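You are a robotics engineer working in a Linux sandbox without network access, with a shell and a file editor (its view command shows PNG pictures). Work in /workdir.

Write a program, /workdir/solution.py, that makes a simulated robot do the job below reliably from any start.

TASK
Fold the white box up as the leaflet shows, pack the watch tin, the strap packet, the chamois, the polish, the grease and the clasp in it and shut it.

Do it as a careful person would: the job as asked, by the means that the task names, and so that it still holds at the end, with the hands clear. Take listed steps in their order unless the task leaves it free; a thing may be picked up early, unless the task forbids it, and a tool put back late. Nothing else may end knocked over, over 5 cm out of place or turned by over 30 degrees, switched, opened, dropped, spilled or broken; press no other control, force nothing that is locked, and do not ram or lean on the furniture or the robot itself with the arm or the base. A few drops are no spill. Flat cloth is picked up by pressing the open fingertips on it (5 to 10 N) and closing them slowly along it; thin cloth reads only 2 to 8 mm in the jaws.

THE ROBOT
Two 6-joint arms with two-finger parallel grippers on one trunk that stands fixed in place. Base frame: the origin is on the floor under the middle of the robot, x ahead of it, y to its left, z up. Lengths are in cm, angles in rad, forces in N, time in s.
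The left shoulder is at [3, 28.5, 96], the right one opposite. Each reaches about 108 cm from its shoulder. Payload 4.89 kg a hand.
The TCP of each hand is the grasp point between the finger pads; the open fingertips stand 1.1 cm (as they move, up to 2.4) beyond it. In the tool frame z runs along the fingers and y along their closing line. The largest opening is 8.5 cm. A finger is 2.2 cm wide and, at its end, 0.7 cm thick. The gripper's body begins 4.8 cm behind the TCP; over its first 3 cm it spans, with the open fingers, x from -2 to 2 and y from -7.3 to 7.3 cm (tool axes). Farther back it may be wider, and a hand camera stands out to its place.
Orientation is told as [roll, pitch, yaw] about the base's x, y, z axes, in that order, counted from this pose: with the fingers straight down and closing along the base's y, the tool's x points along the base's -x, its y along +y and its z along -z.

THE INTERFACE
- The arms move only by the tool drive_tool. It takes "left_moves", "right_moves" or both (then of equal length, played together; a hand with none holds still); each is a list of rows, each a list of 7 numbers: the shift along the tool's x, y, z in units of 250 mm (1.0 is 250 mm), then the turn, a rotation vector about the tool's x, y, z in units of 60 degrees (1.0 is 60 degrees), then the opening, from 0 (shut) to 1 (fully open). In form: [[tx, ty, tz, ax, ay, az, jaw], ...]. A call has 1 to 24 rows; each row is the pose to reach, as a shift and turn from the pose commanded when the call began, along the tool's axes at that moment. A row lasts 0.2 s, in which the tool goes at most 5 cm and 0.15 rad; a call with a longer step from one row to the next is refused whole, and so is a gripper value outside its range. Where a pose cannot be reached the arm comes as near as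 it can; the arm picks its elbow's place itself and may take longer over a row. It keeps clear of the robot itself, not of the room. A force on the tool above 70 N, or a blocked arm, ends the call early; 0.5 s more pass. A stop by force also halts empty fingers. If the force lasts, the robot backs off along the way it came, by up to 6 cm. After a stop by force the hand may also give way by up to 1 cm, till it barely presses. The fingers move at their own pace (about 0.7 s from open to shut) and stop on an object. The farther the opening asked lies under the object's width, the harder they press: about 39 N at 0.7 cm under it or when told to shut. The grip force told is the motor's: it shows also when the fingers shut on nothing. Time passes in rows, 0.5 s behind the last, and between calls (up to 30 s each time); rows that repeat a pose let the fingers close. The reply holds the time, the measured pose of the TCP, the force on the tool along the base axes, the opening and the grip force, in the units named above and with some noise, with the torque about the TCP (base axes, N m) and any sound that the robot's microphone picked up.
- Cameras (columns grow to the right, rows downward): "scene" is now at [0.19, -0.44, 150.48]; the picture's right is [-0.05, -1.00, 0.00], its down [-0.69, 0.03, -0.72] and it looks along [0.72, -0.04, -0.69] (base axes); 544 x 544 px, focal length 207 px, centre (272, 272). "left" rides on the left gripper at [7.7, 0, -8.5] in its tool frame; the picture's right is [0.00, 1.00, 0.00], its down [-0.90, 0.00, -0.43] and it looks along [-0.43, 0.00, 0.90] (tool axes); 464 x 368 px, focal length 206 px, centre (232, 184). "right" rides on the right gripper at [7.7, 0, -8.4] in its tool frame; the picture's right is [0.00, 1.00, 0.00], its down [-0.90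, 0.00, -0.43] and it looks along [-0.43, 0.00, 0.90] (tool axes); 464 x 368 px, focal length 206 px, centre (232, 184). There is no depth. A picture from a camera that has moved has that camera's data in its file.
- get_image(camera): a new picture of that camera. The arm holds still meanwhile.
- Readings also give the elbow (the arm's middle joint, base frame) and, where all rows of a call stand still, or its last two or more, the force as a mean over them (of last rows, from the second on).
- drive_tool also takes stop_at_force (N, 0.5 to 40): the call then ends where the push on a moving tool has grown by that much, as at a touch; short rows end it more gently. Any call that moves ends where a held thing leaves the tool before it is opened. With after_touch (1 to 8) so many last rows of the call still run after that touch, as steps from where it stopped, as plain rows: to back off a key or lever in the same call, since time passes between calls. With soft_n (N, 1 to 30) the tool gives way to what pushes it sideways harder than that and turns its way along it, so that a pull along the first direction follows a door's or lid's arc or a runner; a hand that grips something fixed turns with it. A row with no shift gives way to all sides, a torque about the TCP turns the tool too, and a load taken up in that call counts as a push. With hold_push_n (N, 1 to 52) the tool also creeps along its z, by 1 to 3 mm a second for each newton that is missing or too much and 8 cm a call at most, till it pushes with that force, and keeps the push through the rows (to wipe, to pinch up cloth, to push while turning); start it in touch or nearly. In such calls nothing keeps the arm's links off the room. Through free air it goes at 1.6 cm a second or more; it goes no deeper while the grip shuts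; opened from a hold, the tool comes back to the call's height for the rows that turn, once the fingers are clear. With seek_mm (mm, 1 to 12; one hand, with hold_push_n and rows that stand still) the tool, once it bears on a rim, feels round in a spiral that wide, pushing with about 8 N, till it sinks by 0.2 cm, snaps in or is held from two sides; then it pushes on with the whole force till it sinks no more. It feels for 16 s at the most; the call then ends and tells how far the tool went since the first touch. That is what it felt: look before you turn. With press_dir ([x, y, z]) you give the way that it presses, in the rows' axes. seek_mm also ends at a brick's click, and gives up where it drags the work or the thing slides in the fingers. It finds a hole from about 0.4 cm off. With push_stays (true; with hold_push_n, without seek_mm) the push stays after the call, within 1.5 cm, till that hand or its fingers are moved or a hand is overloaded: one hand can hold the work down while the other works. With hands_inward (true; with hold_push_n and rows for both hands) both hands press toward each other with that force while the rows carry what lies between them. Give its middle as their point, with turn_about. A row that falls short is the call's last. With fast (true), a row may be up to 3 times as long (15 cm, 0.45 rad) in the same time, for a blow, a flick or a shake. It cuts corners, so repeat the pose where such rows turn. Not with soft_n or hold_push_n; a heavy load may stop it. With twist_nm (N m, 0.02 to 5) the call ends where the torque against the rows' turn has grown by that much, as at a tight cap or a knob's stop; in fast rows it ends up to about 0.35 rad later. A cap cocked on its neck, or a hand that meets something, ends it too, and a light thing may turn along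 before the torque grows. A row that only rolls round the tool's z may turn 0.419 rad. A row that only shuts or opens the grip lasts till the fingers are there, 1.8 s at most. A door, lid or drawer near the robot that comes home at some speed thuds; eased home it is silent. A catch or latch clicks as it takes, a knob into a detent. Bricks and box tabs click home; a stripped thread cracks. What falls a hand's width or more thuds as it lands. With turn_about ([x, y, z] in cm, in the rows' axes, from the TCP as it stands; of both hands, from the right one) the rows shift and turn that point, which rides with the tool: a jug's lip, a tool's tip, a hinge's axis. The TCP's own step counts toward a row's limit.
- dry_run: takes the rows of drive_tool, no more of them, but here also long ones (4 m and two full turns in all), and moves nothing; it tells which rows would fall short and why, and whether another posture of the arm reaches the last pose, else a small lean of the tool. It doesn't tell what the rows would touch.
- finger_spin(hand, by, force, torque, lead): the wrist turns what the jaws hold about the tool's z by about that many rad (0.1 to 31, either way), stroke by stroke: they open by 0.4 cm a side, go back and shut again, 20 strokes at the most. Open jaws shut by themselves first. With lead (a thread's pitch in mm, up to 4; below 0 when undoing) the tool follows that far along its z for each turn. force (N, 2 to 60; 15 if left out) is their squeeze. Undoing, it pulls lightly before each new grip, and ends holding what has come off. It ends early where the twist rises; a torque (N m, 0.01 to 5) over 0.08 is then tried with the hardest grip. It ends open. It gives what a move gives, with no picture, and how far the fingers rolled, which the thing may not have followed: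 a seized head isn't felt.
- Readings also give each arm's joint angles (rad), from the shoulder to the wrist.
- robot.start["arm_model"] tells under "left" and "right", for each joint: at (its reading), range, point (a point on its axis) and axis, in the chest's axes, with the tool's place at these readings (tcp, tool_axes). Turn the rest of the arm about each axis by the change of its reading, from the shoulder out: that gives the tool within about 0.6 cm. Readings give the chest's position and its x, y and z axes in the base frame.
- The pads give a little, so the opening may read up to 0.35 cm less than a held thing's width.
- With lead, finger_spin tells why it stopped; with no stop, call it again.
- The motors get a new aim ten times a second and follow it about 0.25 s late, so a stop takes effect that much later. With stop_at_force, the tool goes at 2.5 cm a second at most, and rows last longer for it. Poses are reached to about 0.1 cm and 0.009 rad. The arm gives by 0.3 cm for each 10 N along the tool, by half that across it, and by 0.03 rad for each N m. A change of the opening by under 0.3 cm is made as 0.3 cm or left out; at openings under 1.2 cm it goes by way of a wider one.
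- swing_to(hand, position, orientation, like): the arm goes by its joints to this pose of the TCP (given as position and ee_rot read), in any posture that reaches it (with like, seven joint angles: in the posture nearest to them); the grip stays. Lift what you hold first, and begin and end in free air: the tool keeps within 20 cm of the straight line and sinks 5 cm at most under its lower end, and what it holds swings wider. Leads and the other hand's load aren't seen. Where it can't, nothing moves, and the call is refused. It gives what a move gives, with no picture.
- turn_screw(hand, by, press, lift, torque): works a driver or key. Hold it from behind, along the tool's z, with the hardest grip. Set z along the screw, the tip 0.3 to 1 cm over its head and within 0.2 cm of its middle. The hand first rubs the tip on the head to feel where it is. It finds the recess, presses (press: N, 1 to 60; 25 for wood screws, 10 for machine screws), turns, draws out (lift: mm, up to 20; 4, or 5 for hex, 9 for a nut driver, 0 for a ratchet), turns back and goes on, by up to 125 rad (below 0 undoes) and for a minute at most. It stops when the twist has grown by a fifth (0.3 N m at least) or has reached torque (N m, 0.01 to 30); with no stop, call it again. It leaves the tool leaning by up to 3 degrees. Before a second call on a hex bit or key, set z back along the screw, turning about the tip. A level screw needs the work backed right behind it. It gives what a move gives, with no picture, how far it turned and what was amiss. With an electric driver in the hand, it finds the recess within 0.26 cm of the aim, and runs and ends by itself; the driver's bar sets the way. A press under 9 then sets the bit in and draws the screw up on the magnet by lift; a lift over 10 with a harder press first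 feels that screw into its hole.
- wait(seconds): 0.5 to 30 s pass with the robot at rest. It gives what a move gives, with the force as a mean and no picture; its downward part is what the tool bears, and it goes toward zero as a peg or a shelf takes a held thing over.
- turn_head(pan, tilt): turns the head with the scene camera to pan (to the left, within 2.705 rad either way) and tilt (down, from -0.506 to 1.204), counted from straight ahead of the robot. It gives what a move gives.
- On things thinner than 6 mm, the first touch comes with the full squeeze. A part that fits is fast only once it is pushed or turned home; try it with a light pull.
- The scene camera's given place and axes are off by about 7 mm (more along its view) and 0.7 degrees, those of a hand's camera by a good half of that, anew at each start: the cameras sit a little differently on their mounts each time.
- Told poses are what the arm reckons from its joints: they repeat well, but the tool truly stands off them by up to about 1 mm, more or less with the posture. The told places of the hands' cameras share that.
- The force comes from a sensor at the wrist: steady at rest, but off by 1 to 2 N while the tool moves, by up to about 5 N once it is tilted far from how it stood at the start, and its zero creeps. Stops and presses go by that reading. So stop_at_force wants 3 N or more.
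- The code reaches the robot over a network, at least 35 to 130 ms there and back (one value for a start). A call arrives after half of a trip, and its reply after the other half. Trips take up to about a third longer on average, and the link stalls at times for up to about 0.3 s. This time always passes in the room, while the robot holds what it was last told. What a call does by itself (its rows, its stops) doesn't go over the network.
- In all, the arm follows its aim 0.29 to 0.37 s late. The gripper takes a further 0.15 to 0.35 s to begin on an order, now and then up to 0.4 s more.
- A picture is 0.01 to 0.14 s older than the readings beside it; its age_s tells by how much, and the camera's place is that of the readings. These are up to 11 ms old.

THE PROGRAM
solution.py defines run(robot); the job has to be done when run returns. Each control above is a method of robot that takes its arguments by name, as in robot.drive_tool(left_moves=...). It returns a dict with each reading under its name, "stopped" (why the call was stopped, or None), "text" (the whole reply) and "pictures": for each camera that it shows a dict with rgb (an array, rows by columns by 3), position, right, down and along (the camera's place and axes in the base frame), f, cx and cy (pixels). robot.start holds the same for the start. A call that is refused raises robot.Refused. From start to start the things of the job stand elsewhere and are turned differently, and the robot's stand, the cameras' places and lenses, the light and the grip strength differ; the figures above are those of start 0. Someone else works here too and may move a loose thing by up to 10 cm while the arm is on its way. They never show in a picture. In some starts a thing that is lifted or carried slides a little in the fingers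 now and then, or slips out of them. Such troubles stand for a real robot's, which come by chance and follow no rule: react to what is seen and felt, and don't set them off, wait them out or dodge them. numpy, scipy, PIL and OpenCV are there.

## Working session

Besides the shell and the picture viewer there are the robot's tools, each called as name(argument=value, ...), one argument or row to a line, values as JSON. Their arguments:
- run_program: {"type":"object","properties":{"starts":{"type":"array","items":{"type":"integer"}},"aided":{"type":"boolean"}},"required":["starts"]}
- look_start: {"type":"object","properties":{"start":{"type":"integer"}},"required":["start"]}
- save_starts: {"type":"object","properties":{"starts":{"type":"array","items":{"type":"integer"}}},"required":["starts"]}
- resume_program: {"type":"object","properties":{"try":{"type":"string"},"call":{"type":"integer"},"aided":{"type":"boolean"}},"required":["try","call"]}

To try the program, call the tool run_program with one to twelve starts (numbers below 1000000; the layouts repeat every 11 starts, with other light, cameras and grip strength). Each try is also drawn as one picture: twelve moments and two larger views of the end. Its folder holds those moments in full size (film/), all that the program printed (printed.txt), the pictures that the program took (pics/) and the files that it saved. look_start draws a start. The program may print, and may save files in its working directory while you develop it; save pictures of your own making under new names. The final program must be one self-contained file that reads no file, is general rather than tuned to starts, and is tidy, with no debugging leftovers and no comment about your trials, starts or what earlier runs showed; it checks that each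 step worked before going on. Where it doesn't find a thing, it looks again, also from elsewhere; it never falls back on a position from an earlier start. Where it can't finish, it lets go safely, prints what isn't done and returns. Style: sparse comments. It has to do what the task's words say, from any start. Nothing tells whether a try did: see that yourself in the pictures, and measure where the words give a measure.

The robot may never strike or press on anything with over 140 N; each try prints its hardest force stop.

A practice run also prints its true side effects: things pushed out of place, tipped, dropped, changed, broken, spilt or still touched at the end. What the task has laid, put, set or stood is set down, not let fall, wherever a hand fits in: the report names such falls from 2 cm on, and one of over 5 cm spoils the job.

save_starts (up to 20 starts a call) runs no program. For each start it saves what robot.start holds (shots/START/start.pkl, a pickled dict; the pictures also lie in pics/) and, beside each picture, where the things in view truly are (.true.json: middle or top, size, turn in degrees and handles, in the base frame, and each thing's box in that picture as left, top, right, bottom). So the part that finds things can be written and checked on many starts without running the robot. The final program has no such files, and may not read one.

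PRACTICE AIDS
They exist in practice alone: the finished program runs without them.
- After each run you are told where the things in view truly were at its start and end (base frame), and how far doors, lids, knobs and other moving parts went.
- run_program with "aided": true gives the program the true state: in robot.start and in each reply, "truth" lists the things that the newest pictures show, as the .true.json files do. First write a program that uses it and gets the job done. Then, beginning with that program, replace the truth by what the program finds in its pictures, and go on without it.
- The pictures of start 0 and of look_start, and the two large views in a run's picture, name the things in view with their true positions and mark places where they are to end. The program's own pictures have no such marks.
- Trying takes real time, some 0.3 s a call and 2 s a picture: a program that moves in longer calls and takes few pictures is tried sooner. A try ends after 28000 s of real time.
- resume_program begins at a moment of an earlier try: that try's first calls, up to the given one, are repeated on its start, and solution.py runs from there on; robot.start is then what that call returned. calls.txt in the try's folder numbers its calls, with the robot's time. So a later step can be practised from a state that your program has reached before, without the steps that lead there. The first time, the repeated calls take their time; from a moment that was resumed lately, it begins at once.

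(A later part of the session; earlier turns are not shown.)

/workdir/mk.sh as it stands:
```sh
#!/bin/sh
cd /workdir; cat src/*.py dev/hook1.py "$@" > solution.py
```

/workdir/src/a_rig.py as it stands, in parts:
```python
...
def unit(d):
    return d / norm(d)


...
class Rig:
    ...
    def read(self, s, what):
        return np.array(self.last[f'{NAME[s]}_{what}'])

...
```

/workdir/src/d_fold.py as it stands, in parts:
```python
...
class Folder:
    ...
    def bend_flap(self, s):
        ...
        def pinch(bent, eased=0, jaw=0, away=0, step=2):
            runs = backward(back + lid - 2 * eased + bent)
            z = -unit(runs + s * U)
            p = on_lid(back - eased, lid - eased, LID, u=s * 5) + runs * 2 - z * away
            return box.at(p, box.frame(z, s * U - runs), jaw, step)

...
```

```bash
cd /workdir; cat src/g_job.py src/z_run.txt
```

```text
SIDES = [('side', s) for s in NAME]
WINGS = [('wing', s) for s in NAME]


class Job:
    def __init__(self, robot):
        self.robot, self.rig = robot, Rig(robot)
        self.cameras, self.things, self.surveys = {s: Camera() for s in NAME}, things_to_pack(), 0
        self.box = Box(85, 0, 75, 0)
        self.fold, self.porter = Folder(self.rig, self.box), Porter(self.rig, self.box, self.things)
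        self.table = self.lead = None

    def steps(self):
        return [('find the blank and the things', self.explore),
                ('fold up the first side', self.raise_first_side),
                ('fold up the second side', self.raise_second_side),
                ('fold in the right ears', partial(self.tuck_ears, RIGHT)),
                ('fold in the left ears', partial(self.tuck_ears, LEFT)),
                ('roll the front wall over and lock it', self.close_front),
                ('raise the back wall and the lid', self.raise_lid),
                ('bend the flap', self.bend_flap),
                ('fold in the wings', self.fold_wings),
                *[(f'pack the {thing.name}', partial(self.pack, thing)) for thing in self.things],
                ('shut the lid', self.shut)]

    def run(self):
        steps = self.steps()
        for k, (name, step) in enumerate(steps):
            if not self.attempt(name, step):
                print('Not done:', '; '.join(name for name, _ in steps[k:]))
                return
        print('The box is folded, packed and shut.')

    def attempt(self, name, action, tries=4):
        for _ in range(tries):
            try:
                action()
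                return True
            except Failed as why:
                print(f'Trying to {name}: {why}.')
                self.let_go()
        return False

    def let_go(self):
        rig = self.rig
        for s in NAME:
            with suppress(Failed):
                rig.sync(s)
                if rig.aim[s].p[2] < self.box.state['z'] + 24:
                    rig.grip(s, min(OPEN, rig.gap(s) + 1.5))
                    rig.go(s, rig.shifted(s, -4 * rig.aim[s].R[:, 2], step=2))
                    rig.rise(s, 8)
        for s in NAME if self.table else ():
            with suppress(Failed):
                self.visit({s: self.aside(s)})

    def aside(self, s):
        return Way(np.array([self.table.edge + 1, -s * 38, self.table.z + 26]), frame(-Z, -U), OPEN)

    def over_blank(self, s):
        middle = self.box.world([0, 4, 0])
        return eye_at(np.array([self.table.edge + 1.5, middle[1] / 2 - s * 14, middle[2] + 35]), middle)

    def over_tray(self, s):
        return self.box.eye([s * 13, -5, 33], [s * 2, 0, 0])

    def beside_box(self, s):
        return self.box.eye([s * 29, -4, 32], [s * 2, 7, 6])

    def visit(self, ways):
        obstacles = self.table and self.porter.obstacles()
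        self.rig.move({s: self.rig.route(s, way, obstacles) or [way, way] for s, way in ways.items()})

    def view(self, s):
        picture = self.robot.get_image(camera=NAME[s])['pictures'][NAME[s]]
        return View(picture, self.cameras[s], np.vstack([*self.rig.balls().values()]))

    def survey(self):
        """Pictures of the whole table, from other places each time."""
        views, shift = [], (0, 5, -4)[self.surveys % 3]
        self.surveys += 1
        for x, y, z, to_x, to_y in ((64, 22, 114, 72, 19), (70, 18, 112, 93, 12), (76, 40, 110, 90, 41),
                                    (62, 42, 110, 68, 43)):
            self.visit({s: eye_at(np.array([x - shift, -s * (y + abs(shift)), z]), np.array([to_x, -s * to_y, 75]))
                        for s in NAME})
            views += map(self.view, NAME)
        return views

    def look(self, pose, hands, panels=()):
        """Finds the box anew from these hands' cameras, with the angles of the panels."""
        self.visit({s: pose(s) for s in hands})
        views = [self.view(s) for s in hands]
        for lost in (False, True):
            box = self.box.changed({})
            doubt = PLACE | (dict(back=5, lid=5) if box.state['back'] else {})
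            if lost:
                search(box, views, range(-30, 31, 3), 13)
            if 'lid' in panels:
                measure_lid(box, views)
            fit(box, views, doubt)
            for panel in panels:
                if panel != 'lid':
                    measure(box, views, panel, range(-45 if 'ear' in panel else 0, 121, 3))
            self.quality = fit(box, views, doubt | dict.fromkeys(panels, 4), reaches=(4, 2, 2))
            if self.quality > 0.55:
                self.box.state |= box.state
                return views
        raise Failed('the box does not show as it should')

    def expect(self, panels, low, high):
        for panel in panels:
            if not low < self.box.state[panel] < high:
                raise Failed(f'the {panel if isinstance(panel, str) else panel[0]} stands at '
                             f'{self.box.state[panel]:.0f} degrees')

    def explore(self):
        """Finds the blank, calibrates the cameras on it and then finds the table and the things."""
        box, views = self.box, self.survey()
        trials = [Box(85, 0, z, 0) for z in range(69, 82, 3)]
        box.state |= max(trials, key=lambda trial: search(trial, views, range(0, 360, 4), 32)).state
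        if fit(box, views, PLACE | dict(z=3), reaches=(14, 10, 6)) < 0.3:
            raise Failed('the blank does not show')
        self.table = self.rig.table = Table(views, box)
        middle, more = box.world([0, 6, 0]), []
        for s in NAME:
            self.visit({-s: self.aside(-s)})
            for x, y, z, up in ((5, 8, 26, s * V), (0, 10, 38, -U), (9, 20, 24, -s * V), (-5, 3, 20, -U)):
                place = np.array([self.table.edge + x, -s * y, self.table.z + z])
                self.visit({s: eye_at(place, middle + V * (place[1] - middle[1]) / 2, up)})
                more.append(self.view(s))
        self.visit({s: self.aside(s) for s in NAME})
        mounts = [camera.mount for camera in self.cameras.values()]
        self.quality = fit(box, views + more, PLACE | dict(z=1), mounts, (9, 6, 4, 3, 2, 2))
        if self.quality < 0.8:
            raise Failed('the pictures of the blank do not agree')
        self.table = self.rig.table = Table(views + more, box)
        self.lead = LEFT if cos(box.state['yaw']) > 0 else RIGHT
        self.spot_things(self.things, views)

    def spot_things(self, things, views):
        for thing in things:
            if not thing.find(views, self.table.grid.points[140, 140], 62, self.table.open_at):
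                raise Failed(f'the {thing.name} does not show')

    def stations(self, box):
        """The box's way to its working place, with its front over the table's edge."""
        x, y, yaw = (box.state[k] for k in ('x', 'y', 'yaw'))
        n = int(np.clip(abs(wrap(-90 - yaw)) / 4 + abs(y), 4, 24))
        return [box.changed(dict(x=np.interp(f, [0, 0.6], [x, self.table.edge + 2.9]), y=np.interp(f, [0.5, 1], [y, 0]),
                                 yaw=yaw + wrap(-90 - yaw) * min(1, f * 1.15))) for f in np.linspace(0, 1, n)]

    def make_room(self, boxes):
        """Sets aside the things that lie where the box or the fingers will pass."""
        grid = self.table.grid
        swept = grid.mask(corners for box in boxes for corners in box.solids()) | (abs(grid.points[..., 1]) < 18)
        self.room = cv2.distanceTransform(1 - swept, cv2.DIST_L2, 5) * grid.cell
        crowd = [thing for thing in self.things if sample(self.room, grid.px(thing.solid())).min() < 3]
        for thing in crowd:
            if not self.attempt(f'set the {thing.name} aside', partial(self.park, thing)):
                raise Failed(f'the {thing.name} stays in the way')
        return crowd

    def park(self, thing):
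        table, reach = self.table, thing.length / 2
        spots = table.grid.points[table.holds(table.grid.points, reach + 3) & (self.room > reach + 4.5)][::3]
        room = self.porter.obstacles(thing).query(spots + Z)[0] - reach
        spots, room = spots[room > 1.5], room[room > 1.5]
        order = np.argsort(norm(spots - thing.p, axis=1) + 12 * np.maximum(0, 4.5 - room))
        plan = self.approach(thing, partial(self.porter.to_spots, thing, spots[order]))
        if not plan:
            raise Failed('no hand can take it')
        self.convey(thing, plan)
        self.visit({plan.s: self.aside(plan.s)})

    def sight(self, thing, s, radius=13):
        """Finds the thing anew in a close view, else on the whole table."""
        if not thing.find([self.view(s)], thing.p, radius, self.table.open_at):
            self.visit({s: self.aside(s) for s in NAME})
            thing.p[2] = self.table.z
            self.spot_things([thing], self.survey())
        u, v, _ = abs(self.box.local(thing.p))
        thing.p[2] = self.table.z + CARD * (u < HALF_U and v < HALF_V)

    def approach(self, thing, goals):
        """Brings a hand before the thing and returns a plan made from its view there, or None."""
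        seen = None
        for _ in range(6):
            plan = self.porter.plan(thing, goals())
            if not plan or seen == plan.s and norm(self.rig.aim[seen].p - plan.look[-1].p) < 2 \
                    and norm(turn_of(self.rig.aim[seen].R @ plan.grasp.R.T)) < 20:
                return plan
            if seen == -plan.s:
                self.visit({seen: self.aside(seen)})
            seen = plan.s
            self.rig.go(seen, *plan.look)
            self.sight(thing, seen)
        raise Failed('it does not show in the same place twice')

    def convey(self, thing, plan, adjust=None):
        rig, s = self.rig, plan.s
        self.porter.take(thing, plan)
        offset, floor = plan.carry[-1].R @ plan.grasp.R.T @ (thing.p - plan.grasp.p), plan.grasp.p[2] - 0.7
        try:
            rig.laden = True
            rig.go(s, *plan.carry[:-1])
            if adjust:
                adjust(s, offset)
            if not self.porter.holding(s):
                raise Failed('it slipped out')
        finally:
            rig.laden = False
            thing.p[:2], thing.yaw = (rig.aim[s].p + offset)[:2], thing.yaw + plan.turn
            self.porter.set_down(s, floor)
        rig.rise(s, 11)
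        self.sight(thing, s)

    def hold(self, s, *spot):
        self.visit({-s: self.aside(-s)})
        self.fold.hold_floor(s, *spot)

    def release(self, s):
        self.rig.rise(s, 10)

    def raise_side(self, s, v, pose):
        ears = [('ear', s, e) for e in (-1, 1)]
        self.look(pose, [s])
        if self.box.world([s * 15.05, v, 0])[0] > self.table.edge - 3:
            raise Failed('the side does not overhang the table')
        self.fold.fold_side(s, v)
        self.box.state |= {('side', s): 80} | dict.fromkeys(ears, -31)
        self.look(pose, [s], [('side', s)])
        self.release(-s)
        self.expect([('side', s)], 62, 105)

    def raise_first_side(self):
        s, box = self.lead, self.box
        v = -7 if sin(box.state['yaw']) < -0.65 else 5.5
        for _ in range(5):
            self.visit({s: self.aside(s)})
            self.look(self.over_blank, [-s])
            by = self.table.edge - 4.2 - box.world([s * 15.05, v, 0])[0]
            dragged = box.changed(dict(x=box.state['x'] + by))
            if self.make_room([box, *self.stations(dragged)]):
                continue
            if abs(by) < 0.7:
                break
            self.fold.drag(-s, U * by)
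            box.state['x'] += by
        self.hold(-s, -s * 4, -6.5, 28)
        self.raise_side(s, v, self.over_blank)

    def square_up(self, hand):
        """Makes sure that the box lies at its working place, and looks at it from the hand."""
        s, state = self.lead, self.box.state
        for _ in range(4):
            turned = abs(wrap(state['yaw'] + 90)) < 20
            self.visit({-hand: self.aside(-hand)})
            self.look(self.over_tray if turned else self.over_blank, [hand])
            if abs(state['x'] - self.table.edge - 2.9) < 1 and abs(state['y']) < 2.5 and abs(wrap(state['yaw'] + 90)) < 4:
                return
            if not self.make_room(self.stations(self.box)):
                self.visit({-s: self.aside(-s)})
                self.fold.carry(s, self.stations(self.box))
        raise Failed('the box does not come to its working place')

    def raise_second_side(self):
        s = self.lead
        self.square_up(s)
        self.hold(s, s * 2.5, 1.5)
        self.raise_side(-s, -7, self.over_tray)

    def tuck_ears(self, s):
        ears = [('ear', s, e) for e in (1, -1)]
        self.square_up(-s)
        self.hold(-s, -s * 5, 3)
        self.look(self.over_tray, [s], [('side', s)])
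        for ear in ears:
            if self.box.state[ear] < 72:
                self.fold.fold_ear(s, ear[2])
                self.box.state[ear] = 87
        self.look(self.over_tray, [s], [('side', s), *ears])
        self.release(-s)
        self.expect(ears, 72, 110)

    def close_front(self):
        state = self.box.state
        self.square_up(RIGHT)
        self.hold(RIGHT, 5, 3)
        self.fold.brace(LEFT)
        self.release(RIGHT)
        state['side', LEFT] = 88
        self.look(self.over_tray, [RIGHT])
        self.fold.roll_wall(RIGHT)
        self.fold.seat_tabs(RIGHT)
        self.fold.unbrace(LEFT)
        state |= dict(front=90, top=87, inner=92) | dict.fromkeys(SIDES, 91)
        self.visit({LEFT: self.aside(LEFT)})
        view, = self.look(self.over_tray, [RIGHT])
        if 'click' not in self.rig.heard:
            raise Failed('the tabs did not click home')

    def raise_lid(self):
        self.visit({LEFT: self.aside(LEFT)})
        self.look(self.over_tray, [RIGHT])
        self.fold.pinch_front(RIGHT)
        self.fold.lift_lid(RIGHT, max(70, self.table.edge + 8.5) - self.box.state['x'])
        self.fold.hold_front_top(RIGHT, 30)
        self.fold.crease_lid(LEFT)
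        self.release(RIGHT)
        self.box.state |= dict(back=40, lid=32)
        self.look(self.beside_box, NAME, ['lid'])
        self.expect(['back', 'lid'], 20, 60)

    def bend_flap(self):
        self.look(self.beside_box, NAME, ['lid'])
        self.fold.hold_front_top(RIGHT, 30)
        self.fold.bend_flap(LEFT)
        self.release(RIGHT)
        self.box.state['flap'] = 59
        self.look(self.beside_box, NAME, ['lid', 'flap'])
        self.expect(['flap'], 40, 95)

    def fold_wings(self):
        self.look(self.beside_box, NAME, ['lid'])
        self.fold.fold_wings()
        self.box.state |= dict.fromkeys(WINGS, 93)
        self.look(self.beside_box, NAME, ['lid', *WINGS])
        self.expect(WINGS, 85, 110)

    def misplaced(self, thing):
        askew = 0 if thing.round else wrap(thing.yaw + 90 - self.box.state['yaw'] - thing.across, 180)
        return norm(self.box.local(thing.p) - thing.spot) + abs(sin(askew)) * thing.length / 2

    def pack(self, thing):
        def adjust(s, offset):
            self.look(self.beside_box, [-s])
            by = self.box.world(thing.spot) - self.rig.aim[s].p - offset
            self.rig.go(s, *[self.rig.shifted(s, by * [1, 1, 0])] * 2)
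            self.view(s)

        for _ in range(3):
            self.look(self.beside_box, NAME)
            if self.misplaced(thing) < 0.8:
                return
            plan = self.approach(thing, partial(self.porter.to_box, thing))
            if plan:
                self.convey(thing, plan, adjust)
            else:
                self.park(thing)
        self.look(self.beside_box, NAME)
        if self.misplaced(thing) > 1.2:
            raise Failed('it does not lie in its place')

    def shut(self):
        state = self.box.state
        self.look(self.beside_box, NAME, ['lid'])
        self.fold.shut_lid(RIGHT)
        state |= dict(back=88, lid=93, flap=87)
        self.look(self.beside_box, NAME, ['lid'])
        if state['back'] < 80 or state['back'] + state['lid'] < 176:
            raise Failed('the lid stays open')


def run(robot):
    Job(robot).run()
```

```bash
cd /workdir; for f in dev/hook1.py dev/d1.py dev/m_all.py dev/fake.py dev/lidreach.py; do echo "## $f"; cat $f; done; ls runs | tail -8; cat runs/049*/log.txt
```

```text
## dev/hook1.py

import pickle, os, sys
AM = {'left': {'at': [0.22201, 0.49009, 0.0, 1.38754, 1.87623, 1.57132, 0.22131], 'range': [[-2.96706, 2.96706], [-1.65806, 1.95477], [0.0, 0.0], [0.03491, 2.86234], [-1.15192, 4.76475], [-2.96706, 2.96706], [-3.05433, 3.05433]], 'point': [[6.0, 42.0, 0.0], [2.96, 28.54, 0.0], [2.96, 28.54, 0.0], [25.36, 36.91, 37.5], [61.81, 28.68, 25.65], [59.02, 16.29, 25.65], [68.76, 14.1, 15.63]], 'axis': [[0.0, 0.0, -1.0], [0.2202, 0.9755, 0.0], [0.0, 0.0, 0.0], [0.2202, 0.9755, 0.0], [-0.2202, -0.9755, 0.0], [0.9755, -0.2202, -0.0015], [0.0014, -0.0008, 1.0]], 'slides': [False, False, False, False, False, False, False], 'tcp': [68.74, 14.11, 1.43], 'tool_axes': [[-1.0, 0.0007, 0.0014], [0.0007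, 1.0, 0.0008], [-0.0014, 0.0008, -1.0]]}, 'right': {'at': [-0.12619, -0.12252, 0.0, 1.91794, 1.79594, 1.57149, -0.12601], 'range': [[-2.96706, 2.96706], [-1.65806, 1.95477], [0.0, 0.0], [0.03491, 2.86234], [-1.15192, 4.76475], [-2.96706, 2.96706], [-3.05433, 3.05433]], 'point': [[6.0, -42.0, 0.0], [7.74, -28.31, 0.0], [7.74, -28.31, 0.0], [0.93, -40.65, 42.18], [38.84, -45.46, 33.45], [40.44, -32.86, 33.45], [50.37, -34.13, 23.46]], 'axis': [[0.0, 0.0, 1.0], [0.1259, 0.992, 0.0], [0.0, 0.0, 0.0], [0.1259, 0.992, 0.0], [-0.1259, -0.992, 0.0], [-0.992, 0.1259, -0.0006], [0.0005, -0.0008, -1.0]], 'slides': [False, False, False, False, False, False, False], 'tcp': [50.38, -34.14, 9.25], 'tool_axes': [[-1.0, 0.0002, -0.0005], [0.0002, 1.0, -0.0008], [0.0005, -0.0008, -1.0]]}}
def log(*a):
    with open('log.txt', 'a') as f: print(*a, file=f)
np.set_printoptions(suppress=True, precision=2, linewidth=200)
TN = {'front': 'front wall', 'top': 'wall top', 'inner': 'inner wall', 'back': 'back wall', 'lid': 'lid', 'flap': 'lid flap'}
for s_ in NAME:
    TN['side', s_] = NAME[s_] + ' side'; TN['wing', s_] = NAME[s_] + ' lid wing'
    for e_, n_ in ((-1, 'front'), (1, 'back')): TN['ear', s_, e_] = f'{NAME[s_]} {n_} ear'
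def short(k): return k if isinstance(k, str) else k[0][0].upper() + ''.join('LR'[x > 0] if i == 0 else 'fb'[x > 0] for i, x in enumerate(k[1:]))
class Spy:
    """Wraps the robot: keeps the truth and counts calls."""
    def __init__(s, robot):
        s.r = robot; s.start = dict(robot.start); s.start.setdefault('arm_model', AM); s.truth = {}; s.seen = set(); s.n = 0
        s.fake = getattr(type(robot), 'fake', False); s.Refused = robot.Refused; s.note(robot.start)
    def note(s, r):
        for t in r.get('truth') or []: s.truth[t['name']] = t; s.seen.add(t['name'])
    def __getattr__(s, k):
        def f(**kw):
            s.n += 1
            if k != 'get_image': s.seen = set()
            r = getattr(s.r, k)(**kw); s.note(r)
            if r.get('stopped') and 'as was asked' not in r['stopped']: log('  stopped', s.n, r['stopped'][:75])
            for l in r.get('text', '').splitlines():
                if l.startswith('heard'): log('  ', l)
            return r
        return f
    def box(s):
        t = s.truth['white box']; yaw = t['yaw']
        for n in ('front wall', 'back wall'):
            if 'white box ' + n in s.seen:
                a = np.array(s.truth['white box ' + n]['axis']) * (1 if n == 'back wall' else -1)
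                if abs(a[2]) < 0.02: yaw += wrap(heading(a) - yaw) / 2; break
        st = dict(x=t['centre'][0], y=t['centre'][1], z=74.0, yaw=yaw)
        return st | {k: s.truth['white box ' + n]['now'] for k, n in TN.items() if 'white box ' + n in s.seen}
def fmt(st): return ' '.join(f'{short(k)}={v:.2f}' if k in ('x', 'y', 'z', 'yaw') else f'{short(k)}={v:.0f}' for k, v in st.items() if abs(v) > 1.5 or k == 'y')
## dev/d1.py

import time, traceback
class Dev(Job):
    """Logs, and compares with the truth when there is one."""
    upto = None
    def __init__(self, robot):
        self.spy = Spy(robot); super().__init__(self.spy); self.meta = []; self.tag = ''
    def steps(self): return super().steps()[:self.upto]
    def snapshot(self): return dict(box=dict(self.box.state), things=[(t.p if t.p is None else t.p.copy(), t.yaw) for t in self.things], cams={s: (c.mount.copy(), c.wood) for s, c in self.cameras.items()})
    def view(self, s):
        v = super().view(s)
        self.meta.append(dict(n=self.spy.n, s=s, tag=self.tag, by=[f.name for f in traceback.extract_stack()[-5:-1]], balls=np.vstack([*self.rig.balls().values()]), truth={k: self.spy.truth[k] for k in self.spy.seen}, **self.snapshot()))
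        return v
    def attempt(self, name, action, tries=4):
        def act():
            self.tag = name; log('==', name, 'call', self.spy.n, 't', self.rig.last['t'], 'cpu %.0f' % time.process_time())
            pickle.dump(dict(n=self.spy.n, table=self.table and vars(self.table) | dict(grid=None), lead=self.lead, room=getattr(self, 'room', None), **self.snapshot()), open(f'state_{self.spy.n}.pkl', 'wb'))
            try: action()
            except Failed as e:
                log('FAILED', e, [f'{f.name}:{f.lineno}' for f in traceback.extract_tb(e.__traceback__)][1:]); raise
        return super().attempt(name, act, tries)
    def err(self):
        if 'white box' not in self.spy.seen: return ''
        t = self.spy.box(); st = self.box.state
        return 'err %s %.1f ' % (self.box.axes.T @ (self.box.origin - [t['x'], t['y'], 74]), wrap(st['yaw'] - t['yaw'])) + ' '.join(f'{short(k)}={st[k]:.0f}/{v:.0f}' for k, v in t.items() if k in PANELS and abs(v - st[k]) > 3.5)
    def look(self, pose, hands, panels=()):
        try: return super().look(pose, hands, panels)
        finally:
            st = self.box.state
            log(' look', self.spy.n, pose.__name__, 'q %.2f' % self.quality, '%.1f %.1f %.1f' % (st['x'], st['y'], st['yaw']), *[f'{short(k)}={st[k]:.0f}' for k in [*panels] + ['back'] * ('lid' in panels)], self.err())
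    def explore(self):
        super().explore()
        log(' q %.2f' % self.quality, fmt(self.box.state), self.table.low, self.table.high, self.err(), *[c.mount for c in self.cameras.values()])
        for t in self.things: self.tell(t)
    def tell(self, t):
        x = self.spy.truth.get(t.name)
        log('  ', t.name, self.spy.n, 'score %.2f' % t.score, t.p, *([t.p[:2] - x['centre'][:2], 0 if t.round else round(wrap(t.yaw - x['yaw'], 180))] if x else []), 'off %.2f' % self.misplaced(t) if self.misplaced(t) < 5 else '')
    def sight(self, thing, s, radius=13):
        super().sight(thing, s, radius); self.tell(thing)
    def convey(self, thing, plan, adjust=None):
        log('   convey', NAME[plan.s], 'tilt %.0f' % np.degrees(np.arccos(-plan.grasp.R[2, 2])), 'jaw', plan.grasp.jaw, 'turn %.0f' % plan.turn, 'to', plan.carry[-1].p, len(plan.carry))
        super().convey(thing, plan, adjust)
_hold = Porter.holding
def holding(self, s):
    log('    grip', self.rig.gap(s), self.rig.read(s, 'grasp_force')); return _hold(self, s)
Porter.holding = holding
_touch = Folder.touch_floor
def touch(self, s, u, v, lean):
    _touch(self, s, u, v, lean); log('    touch', lean, self.rig.tip(s)[2].round(2), self.rig.read(s, 'contact_force'))
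Folder.touch_floor = touch
def run(robot):
    d = Dev(robot)
    try: main(d)
    finally: pickle.dump(d.meta, open('meta.pkl', 'wb')); log('end', d.spy.n, d.rig.last['t'], 'cpu %.0f' % time.process_time())
## dev/m_all.py
def main(d): d.run()
## dev/fake.py
import sys, pickle, copy, numpy as np, importlib.util, json, glob
from scipy.spatial.transform import Rotation as Rot
spec=importlib.util.spec_from_file_location('sol','/workdir/solution.py'); sol=importlib.util.module_from_spec(spec); spec.loader.exec_module(sol)
R0=np.diag([-1.,1,-1])
import traceback
mv=sol.Rig.move
def move(self,paths,**o):
    for room in (0.5,):
        w=self.hindrance(paths,room)
        if w:
            print('  near',room,w,[f'{f.name}:{f.lineno}' for f in traceback.extract_stack()[-4:-1]])
            if 'reach' in w:
                rows,n=self.plan(paths)
                for s in rows:
                    q=self.joints(s)
                    for i,r in enumerate(rows[s]):
                        q2=self.arms[s].inverse(r,q)
                        if q2 is None: print('    row',i,n,s,q.round(2),r.p.round(1)); break
                        q=q2
            break
    return mv(self,paths,**o)
sol.Rig.move=move
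class Fake:
    fake=True
    class Refused(Exception): pass
    def __init__(s,k):
        s.start=pickle.load(open(f'/workdir/shots/{k}/start.pkl','rb'))
        T={}
        for f in glob.glob(f'/workdir/shots/{k}/pics/*.true.json'):
            d=json.load(open(f))
            for t in (d if isinstance(d,list) else d['things']): T[t['name']]=t
        s.start['truth']=list(T.values()); s.s=dict(s.start); s.s.pop('truth'); s.s['text']=''; s.s['stopped']=None; s.calls=0
        s.arms={h:sol.Arm(s.start['arm_model'][h],s.start['chest position']) for h in ('left','right')}
    def drive_tool(s,q=None,**kw):
        s.s=dict(s.s); s.calls+=1
        for h in ('left','right'):
            if h+'_moves' in kw:
                rows=np.array(kw[h+'_moves']); assert len(rows)<=24
                if kw.get('stop_at_force')==4: rows=rows[:max(1,len(rows)-3)]
                d=np.diff(np.vstack([np.zeros(3),rows[:,:3]]),axis=0)*25
                assert np.linalg.norm(d,axis=1).max()<=5.001,'long step'
                Rs=Rot.from_rotvec(np.vstack([np.zeros(3),rows[:,3:6]])*np.pi/3)
                assert (Rs[1:]*Rs[:-1].inv()).magnitude().max()<=0.1501,'long turn'
                p=np.array(s.s[h+'_position']); R=Rot.from_euler('xyz',s.s[h+'_ee_rot']).as_matrix()@R0; row=rows[-1]
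                s.s[h+'_position']=list(p+R@row[:3]*25)
                s.s[h+'_ee_rot']=list(Rot.from_matrix(R@sol.rot(row[3:6]*60)@R0).as_euler('xyz'))
                s.s[h+'_finger_gap']=max(0.3,round(row[6]*8.5,2))
                q=np.array(s.s[h+'_joint angles'])[sol.Arm.JOINTS]
                for r in rows:
                    q2=s.arms[h].inverse(sol.Way(p+R@r[:3]*25,R@sol.rot(r[3:6]*60)),q)
                    if np.abs(q2-q).max()>0.45: print('fast joint',h,s.calls,(q2-q).round(2))
                    q=q2
                s.s[h+'_joint angles']=list(np.insert(q,2,0))
                n=len(rows)
        s.s['stopped']='as was asked' if kw.get('stop_at_force')==4 else None
        s.s['t']=round(s.s['t']+0.2*n+0.7,1)
        return s.s
    def wait(s,seconds): s.s['t']+=seconds; return s.s
    def turn_head(s,**kw): return s.s
    def get_image(s,camera): return {'pictures':s.start['pictures']}
import os,time; os.chdir('/tmp')
V='-v' in sys.argv
sol.log=lambda *a: print(*a) if (V or a[0].startswith(('FAILED','   convey'))) and not a[0].startswith('    ') else None
sol.Porter.holding=lambda self,s: self.rig.aim[s].jaw<6.1 and self.rig.gap(s)>2
sol.Folder.expect_card=lambda *a: None
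seat=sol.Folder.seat_tabs
def seat2(self,s): seat(self,s); self.rig.heard='click'
sol.Folder.seat_tabs=seat2
ears=sol.Folder.fold_ear
class J(sol.Dev):
    def view(self,s): return None
    def explore(self):
        self.box.state|=self.spy.box(); st=self.spy.start; B=np.vstack([*self.rig.balls().values()])
        vs=[sol.View(p,sol.Camera(),B) for p in st['pictures'].values()]
        T=self.table=self.rig.table=sol.Table(vs,self.box); k=self.k%11
        T.edge=T.low[0]=64.6 if k in(2,5,9) else 59.75
        g=T.grid; yc=(T.low[1]+T.high[1])/2 if T.high[1]-T.low[1]>112 else {10:-14}.get(k,self.box.state['y']); T.low[1]=yc-60; T.high[1]=yc+60; T.high[0]=T.edge+64
        m=T.tall>0; ys=g.points[m][:,1]; near=m&(g.points[...,0]>T.edge+38)&(abs(g.points[...,1]-yc)<26); x0=max(T.edge+39,np.percentile(g.points[near][:,0],1))
        T.tall=np.uint8((g.points[...,0]>x0)&(g.points[...,0]<T.high[0])&(abs(g.points[...,1]-yc+(10 if k==9 else 0))<21.5))
        foot=g.points[T.tall>sol.cv2.erode(T.tall,sol.disc(1))][::2]; T.obstacles=np.vstack([foot+sol.Z*z for z in range(1,32,2)])
        print('table',T.low,T.high,x0)
        self.lead=-1 if sol.cos(self.box.state['yaw'])>0 else 1; self.quality=1
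        for n in range(3): self.survey()
        self.visit({s:self.aside(s) for s in sol.NAME})
        for t in self.things: x=self.spy.truth[t.name]; t.p=np.array([*x['centre'][:2],74.]); t.yaw=x['yaw']
    def look(self,pose,hands,panels=()):
        self.visit({s:pose(s) for s in hands})
        for s in hands:
            c=sol.clearance(self.rig.balls()[s],self.porter.obstacles())
            if c<2: print('  tight look',self.tag,pose.__name__,c)
        return [None]*len(hands)
    def sight(self,thing,s,radius=13):
        u,v,_=abs(self.box.local(thing.p)); thing.p[2]=74+0.3*(u<10 and v<8.6 and self.box.state['front']>0)
for k in sys.argv[1:]:
    if k=='-v': continue
    f=Fake(int(k)); print('== start',k); j=J(f); j.attempt=lambda n,a,f=j.attempt: f(n,a,1); j.k=int(k); t=time.time(); j.run(); print('t',f.s['t'],'calls',f.calls,'cpu %.0f'%(time.time()-t))
## dev/lidreach.py
import sys; a=sys.argv[1:]; sys.argv=sys.argv[:1]
exec(open('/workdir/dev/fake.py').read())
sol.Rig.move=mv
for x,edge in ((70,59.75),(73.2,64.6)):
  for back,lid in ((26,22),(30,25),(35,29),(40,32),(45,36),(50,40)):
    out=[]
    for op in a:
      for yaw in (-93,-88):
        f=Fake(3); j=J(f); j.k=3; import io,contextlib
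        with contextlib.redirect_stdout(io.StringIO()):
            j.explore(); j.table.edge=edge
            for t in j.things: t.p=None
            j.box.state|=dict(x=x,y=0,yaw=yaw,front=90,top=87,inner=92,back=back,lid=lid)|dict.fromkeys(sol.SIDES,90)
            if op!='bend_flap': j.box.state['flap']=59
            if op=='shut': j.box.state|=dict.fromkeys(sol.WINGS,93)
        try: getattr(j,op)(); out.append('ok')
        except sol.Failed as e: out.append(str(e)[4:22]+str([f.lineno for f in traceback.extract_tb(e.__traceback__)][2:3]))
    print(x,back,lid,out)
045_start6
046_start6
047_start2
047_start9
048_start2
048_start7
048_start9
049_start3
== find the blank and the things call 0 t 0.0 cpu 0
 q 0.97 x=79.40 y=-10.18 z=74.07 yaw=11.88 [ 59.75 -64.25] [124.   55.5] err [ 0.1  -0.01  0.07] 0.1  [ 0.07  0.38 -0.04 -0.05  0.01  0.04 -0.17] [-0.29 -0.18  0.66  0.2   0.03  0.14 -0.25]
   watch tin 31 score 1.13 [ 97.5  -44.25  74.07] [ 0.   -0.05] 0 
   strap packet 31 score 0.68 [ 82.   -37.5   74.07] [ 0.  -0.1] -1 
   chamois 31 score 0.94 [95.75 23.75 74.07] [-0.05  0.05] -1 
   polish 31 score 0.56 [ 62.   -10.5   74.07] [ 0.  -0.3] 0 
   grease 31 score 0.52 [76.5  43.25 74.07] [-0.1  -0.05] 0 
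   clasp 31 score 0.85 [75.5  29.5  74.07] [-0.1  0. ] -3 
== fold up the first side call 31 t 44.3 cpu 12
end 31 44.3 cpu 12
```

```bash
cd /workdir; python3 - <<'E'
s=open('src/d_fold.py').read()
s=s.replace("z = -unit(runs + s * U)","z = -unit(runs + 1.3 * s * U)")
open('src/d_fold.py','w').write(s)
E
./mk.sh dev/d1.py dev/m_all.py; time python3 dev/lidreach.py bend_flap; time python3 dev/fake.py 3 2 2>&1 | cut -c1-220 | head -60
```

```text
70 26 22 ['ok', 'ok']
70 30 25 ['ok', 'ok']
70 35 29 ['ok', 'ok']
70 40 32 ['ok', 'ok']
70 45 36 ['ok', 'ok']
70 50 40 ['ok', 'ok']
73.2 26 22 ['left arm does not [834]', 'ok']
73.2 30 25 ['ok', 'ok']
73.2 35 29 ['ok', 'ok']
73.2 40 32 ['ok', 'ok']
73.2 45 36 ['ok', 'ok']
73.2 50 40 ['ok', 'ok']
== start 3
table [ 59.75 -70.2 ] [123.75  49.8 ] 101.0
   convey right tilt 0 jaw 6.4 turn -26 to [ 65.   -38.    76.59] 4
   convey left tilt 0 jaw 5.2 turn 1 to [76.  31.  76.7] 4
   convey right tilt 10 jaw 8.0 turn -90 to [68.1 -4.8 76.8] 6
   convey right tilt 0 jaw 5.4 turn 26 to [69.    3.5  76.99] 6
   convey left tilt 10 jaw 6.2 turn -25 to [73.85  4.2  77.07] 6
   convey right tilt 0 jaw 6.4 turn 0 to [73.4  -4.8  76.89] 6
   convey left tilt 0 jaw 6.0 turn 0 to [65.2   3.8  76.94] 6
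   convey left tilt 0 jaw 5.2 turn 35 to [73.7 -0.2 77. ] 6
The box is folded, packed and shut.
t 633.0 calls 278 cpu 9
== start 2
table [ 64.6  -59.38] [128.6   60.62] 103.6
   convey right tilt 0 jaw 8.0 turn -12 to [ 70.5  -45.5   76.34] 4
   convey left tilt 0 jaw 6.2 turn 3 to [86.5  34.   76.62] 4
   convey right tilt 0 jaw 8.0 turn -90 to [71.2  -5.   76.64] 6
   convey right tilt 0 jaw 5.4 turn -40 to [72.1   3.5  76.99] 6
   convey left tilt 0 jaw 6.2 turn 76 to [77.2   4.2  76.92] 6
   convey right tilt 0 jaw 6.4 turn 0 to [76.5  -4.8  76.89] 6
   convey left tilt 0 jaw 6.0 turn 0 to [68.3   3.8  76.94] 6
   convey left tilt 0 jaw 5.2 turn -20 to [76.8 -0.2 77. ] 6
The box is folded, packed and shut.
t 638.2 calls 278 cpu 9
real	0m18.607s
user	0m18.509s
sys	0m0.260s

real	0m18.236s
user	0m18.179s
sys	0m0.110s
```

```bash
cd /workdir; (python3 dev/fake.py 0 1 4 5 6 > tmp/f1.txt 2>&1 &) ; python3 dev/fake.py 7 8 9 10 > tmp/f2.txt 2>&1; sleep 15; cat tmp/f1.txt tmp/f2.txt | grep -v "^table" | cut -c1-200
```

```text
== start 0
   convey left tilt 0 jaw 5.2 turn 7 to [65.  30.5 76.7] 4
   convey right tilt 10 jaw 8.0 turn -90 to [68.1 -4.8 76.8] 6
   convey right tilt 0 jaw 5.4 turn 15 to [69.    3.5  76.99] 6
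   convey left tilt 0 jaw 6.2 turn -13 to [74.1   4.2  76.92] 6
   convey right tilt 0 jaw 6.4 turn 0 to [73.4  -4.8  76.89] 6
   convey left tilt 0 jaw 6.0 turn 0 to [65.2   3.8  76.94] 6
   convey left tilt 0 jaw 5.2 turn 33 to [73.7 -0.2 77. ] 6
The box is folded, packed and shut.
t 616.7 calls 269 cpu 8
== start 1
   convey right tilt 20 jaw 8.0 turn -90 to [68.1  -4.6  76.89] 6
   convey right tilt 0 jaw 5.4 turn -3 to [69.    3.5  76.99] 6
   convey left tilt 0 jaw 6.2 turn 1 to [74.1   4.2  76.92] 6
   convey right tilt 0 jaw 6.4 turn 0 to [73.4  -4.8  76.89] 6
   convey left tilt 10 jaw 6.0 turn 0 to [64.95  3.8  77.09] 6
   convey left tilt 0 jaw 5.2 turn -82 to [73.7 -0.2 77. ] 6
The box is folded, packed and shut.
t 597.3 calls 257 cpu 8
== start 4
   convey right tilt 0 jaw 8.0 turn -9 to [ 82.5  -44.    76.34] 4
   convey left tilt 0 jaw 5.2 turn 18 to [76.5 32.5 76.7] 4
   convey right tilt 0 jaw 8.0 turn -90 to [68.1  -5.   76.64] 6
   convey right tilt 0 jaw 5.4 turn 83 to [69.    3.5  76.99] 6
   convey left tilt 0 jaw 6.2 turn 0 to [74.1   4.2  76.92] 6
   convey right tilt 0 jaw 6.4 turn 0 to [73.4  -4.8  76.89] 6
   convey left tilt 0 jaw 6.0 turn 0 to [65.2   3.8  76.94] 6
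   convey left tilt 0 jaw 5.2 turn -71 to [73.7 -0.2 77. ] 6
The box is folded, packed and shut.
t 635.0 calls 278 cpu 8
== start 5
   convey left tilt 0 jaw 5.2 turn 16 to [70.  40.5 76.7] 4
   convey right tilt 0 jaw 8.0 turn -90 to [71.2  -5.   76.64] 6
   convey right tilt 0 jaw 5.4 turn -34 to [72.1   3.5  76.99] 6
   convey left tilt 0 jaw 6.2 turn -43 to [77.2   4.2  76.92] 6
   convey right tilt 0 jaw 6.4 turn 0 to [76.5  -4.8  76.89] 6
   convey left tilt 20 jaw 6.0 turn 0 to [67.8   3.8  77.17] 6
   convey left tilt 0 jaw 5.2 turn -82 to [76.8 -0.2 77. ] 6
The box is folded, packed and shut.
t 611.8 calls 268 cpu 8
== start 6
   convey left tilt 0 jaw 6.0 turn 3 to [88.   34.   76.64] 4
   convey left tilt 0 jaw 5.2 turn 5 to [70.5 36.  76.7] 4
   convey right tilt 0 jaw 8.0 turn -90 to [68.1  -5.   76.64] 6
FAILED no hand can take it ['pack:1460', 'park:1282']
Trying to pack the strap packet: no hand can take it.
Not done: pack the strap packet; pack the chamois; pack the polish; pack the grease; pack the clasp; shut the lid
t 482.4 calls 208 cpu 6
== start 7
   convey right tilt 0 jaw 8.0 turn -4 to [ 70.   -45.    76.34] 4
   convey left tilt 0 jaw 6.2 turn 2 to [74.   25.5  76.62] 4
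   convey left tilt 20 jaw 6.0 turn 17 to [89.02 33.85 76.87] 4
   convey right tilt 0 jaw 8.0 turn -90 to [68.1  -5.   76.64] 6
   convey right tilt 0 jaw 5.4 turn 13 to [69.    3.5  76.99] 6
   convey left tilt 0 jaw 6.2 turn 21 to [74.1   4.2  76.92] 6
   convey right tilt 0 jaw 6.4 turn 0 to [73.4  -4.8  76.89] 6
   convey left tilt 0 jaw 6.0 turn 0 to [65.2   3.8  76.94] 6
   convey left tilt 0 jaw 5.2 turn 40 to [73.7 -0.2 77. ] 6
The box is folded, packed and shut.
t 652.7 calls 287 cpu 9
== start 8
   convey right tilt 0 jaw 5.4 turn -6 to [ 75.   -29.    76.69] 4
   convey left tilt 0 jaw 6.0 turn 2 to [82.5  42.   76.64] 4
   convey left tilt 0 jaw 5.2 turn 4 to [73.  42.5 76.7] 4
   convey right tilt 10 jaw 8.0 turn -90 to [68.1 -4.8 76.8] 6
   convey right tilt 0 jaw 5.4 turn -26 to [69.    3.5  76.99] 6
   convey left tilt 0 jaw 6.2 turn -62 to [74.1   4.2  76.92] 6
   convey right tilt 0 jaw 6.4 turn 0 to [73.4  -4.8  76.89] 6
   convey left tilt 0 jaw 6.0 turn 0 to [65.2   3.8  76.94] 6
   convey left tilt 0 jaw 5.2 turn 2 to [73.7 -0.2 77. ] 6
The box is folded, packed and shut.
t 650.8 calls 286 cpu 9
== start 9
   convey right tilt 0 jaw 8.0 turn -6 to [ 88.5  -51.    76.34] 4
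   convey right tilt 0 jaw 5.4 turn -3 to [ 77.5  -56.5   76.69] 4
   convey left tilt 50 jaw 6.0 turn 2 to [82.91 24.26 76.65] 4
   convey right tilt 0 jaw 8.0 turn -90 to [71.2  -5.   76.64] 6
   convey right tilt 0 jaw 5.4 turn -25 to [72.1   3.5  76.99] 6
   convey left tilt 0 jaw 6.2 turn 20 to [77.2   4.2  76.92] 6
   convey right tilt 10 jaw 6.4 turn 0 to [76.25 -4.8  77.05] 6
   convey left tilt 0 jaw 6.0 turn 0 to [68.3   3.8  76.94] 6
   convey left tilt 0 jaw 5.2 turn 38 to [76.8 -0.2 77. ] 6
The box is folded, packed and shut.
t 657.1 calls 287 cpu 9
== start 10
   convey right tilt 0 jaw 8.0 turn -2 to [ 81.   -47.    76.34] 4
   convey left tilt 0 jaw 6.0 turn 3 to [75.5  24.   76.64] 4
   convey left tilt 0 jaw 5.2 turn 17 to [65.5 24.5 76.7] 4
   convey right tilt 0 jaw 8.0 turn -90 to [68.1  -5.   76.64] 6
   convey right tilt 0 jaw 5.4 turn 10 to [69.    3.5  76.99] 6
   convey left tilt 0 jaw 6.2 turn -42 to [74.1   4.2  76.92] 6
   convey right tilt 0 jaw 6.4 turn 0 to [73.4  -4.8  76.89] 6
   convey left tilt 0 jaw 6.0 turn 0 to [65.2   3.8  76.94] 6
   convey left tilt 0 jaw 5.2 turn -67 to [73.7 -0.2 77. ] 6
The box is folded, packed and shut.
t 651.5 calls 287 cpu 9
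```

run_program(
  starts=[3],
  aided=true,
)

```text
start 3: the program ran to its end; ended at 627 s after 312 calls; force stops 0; side effects: none; picture: runs/050_start3/film.png
truly, at the start (base frame, cm): white box middle [79.3, -10.2, 74.1], turned 12.0 degrees; watch tin middle [97.5, -44.2, 75.1], turned -96.0 degrees; white box inside top [79.3, -10.0, 74.3], turned 12.0 degrees; strap packet middle [82.0, -37.4, 74.9], turned 64.0 degrees; chamois middle [95.8, 23.7, 74.8], turned -155.0 degrees; polish middle [62.0, -10.2, 74.9], turned -176.0 degrees; grease middle [76.6, 43.3, 74.9], turned 162.0 degrees; clasp middle [75.6, 29.5, 74.8], turned -126.0 degrees; white box left lid wing middle [63.5, 8.9, 74.1], turned to 0.0 degrees (shut 90.0, open 0.0); white box left front ear middle [69.4, -23.7, 74.1], turned to -0.0 degrees (shut 90.0, open 0.0); white box lid flap middle [72.9, 20.9, 74.1], turned to 0.0 degrees (shut 90.0, open 0.0); white box lid middle [74.9, 11.0, 74.1], turned to 0.0 degrees (shut 90.0, open 0.0); white box left side middle [67.0, -12.7, 74.1], turned to 0.0 degrees (shut 90.0, open 0.0); white box inner wall middle [82.7, -26.3, 74.1], turned to -0.0 degrees (shut 90.0, open 0.0); white box wall top middle [82.2, -23.7, 74.1], turned to -0.0 degrees (shut 90.0, open 0.0); white box front wall middle [81.6, -21.0, 74.1], turned to -0.0 degrees (shut 90.0, open 0.0)
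truly, at the end (base frame, cm): white box middle [70.1, 0.3, 74.1], turned -90.0 degrees; watch tin middle [68.2, -4.5, 75.4], turned -7.0 degrees; white box inside top [70.2, 0.3, 74.3], turned -90.0 degrees; strap packet middle [82.4, -37.6, 74.9], turned 63.0 degrees; chamois middle [95.8, 23.7, 74.8], turned -155.0 degrees; polish middle [65.0, -38.0, 74.9], turned 159.0 degrees; grease middle [76.6, 43.3, 74.9], turned 162.0 degrees; clasp middle [75.3, 30.9, 74.8], turned -125.0 degrees; white box left side middle [70.1, 10.4, 76.6], turned to 91.5 degrees (shut 90.0, open 0.0); white box right side middle [70.0, -9.8, 76.6], turned to 89.8 degrees (shut 90.0, open 0.0); white box left lid wing middle [82.7, 9.9, 86.1], turned to 93.4 degrees (shut 90.0, open 0.0); white box right lid wing middle [82.6, -9.3, 86.1], turned to 93.0 degrees (shut 90.0, open 0.0); white box left back ear middle [78.4, 7.7, 76.5], turned to 90.1 degrees (shut 90.0, open 0.0); white box right back ear middle [78.4, -7.1, 76.6], turned to 88.8 degrees (shut 90.0, open 0.0); white box wall top middle [61.7, 0.4, 78.9], turned to 94.8 degrees (shut 90.0, open 0.0); white box front wall middle [61.4, 0.4, 76.6], turned to 89.4 degrees (shut 90.0, open 0.0)
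truly, parts that move: white box left lid wing turns from 90 (shut) to 0 (open) degrees: 0 at the start, 0 to 172 on the way, 93.4 at the end; white box left front ear turns from 90 (shut) to 0 (open) degrees: -0 at the start, -48.7 to 154.6 on the way, 89.6 at the end; white box lid flap turns from 90 (shut) to 0 (open) degrees: 0 at the start, 0 to 118 on the way, 59.7 at the end; white box lid turns from 90 (shut) to 0 (open) degrees: 0 at the start, -1.2 to 35.4 on the way, 32.3 at the end; white box left side turns from 90 (shut) to 0 (open) degrees: 0 at the start, 0 to 153.6 on the way, 91.5 at the end; white box inner wall turns from 90 (shut) to 0 (open) degrees: -0 at the start, -0 to 110.4 on the way, 84.3 at the end; white box wall top turns from 90 (shut) to 0 (open) degrees: -0 at the start, -0 to 94.8 on the way, 94.8 at the end; white box front wall turns from 90 (shut) to 0 (open) degrees: -0 at the start, -0.1 to 90.5 on the way, 89.4 at the end
Trying to pack the watch tin: the box does not show as it should.
Trying to pack the strap packet: the jaws missed the strap packet.
Trying to pack the strap packet: the jaws missed the strap packet.
Trying to pack the strap packet: the jaws missed the strap packet.
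Trying to pack the strap packet: the jaws missed the strap packet.
Not done: pack the strap packet; pack the chamois; pack the polish; pack the grease; pack the clasp; shut the lid
```

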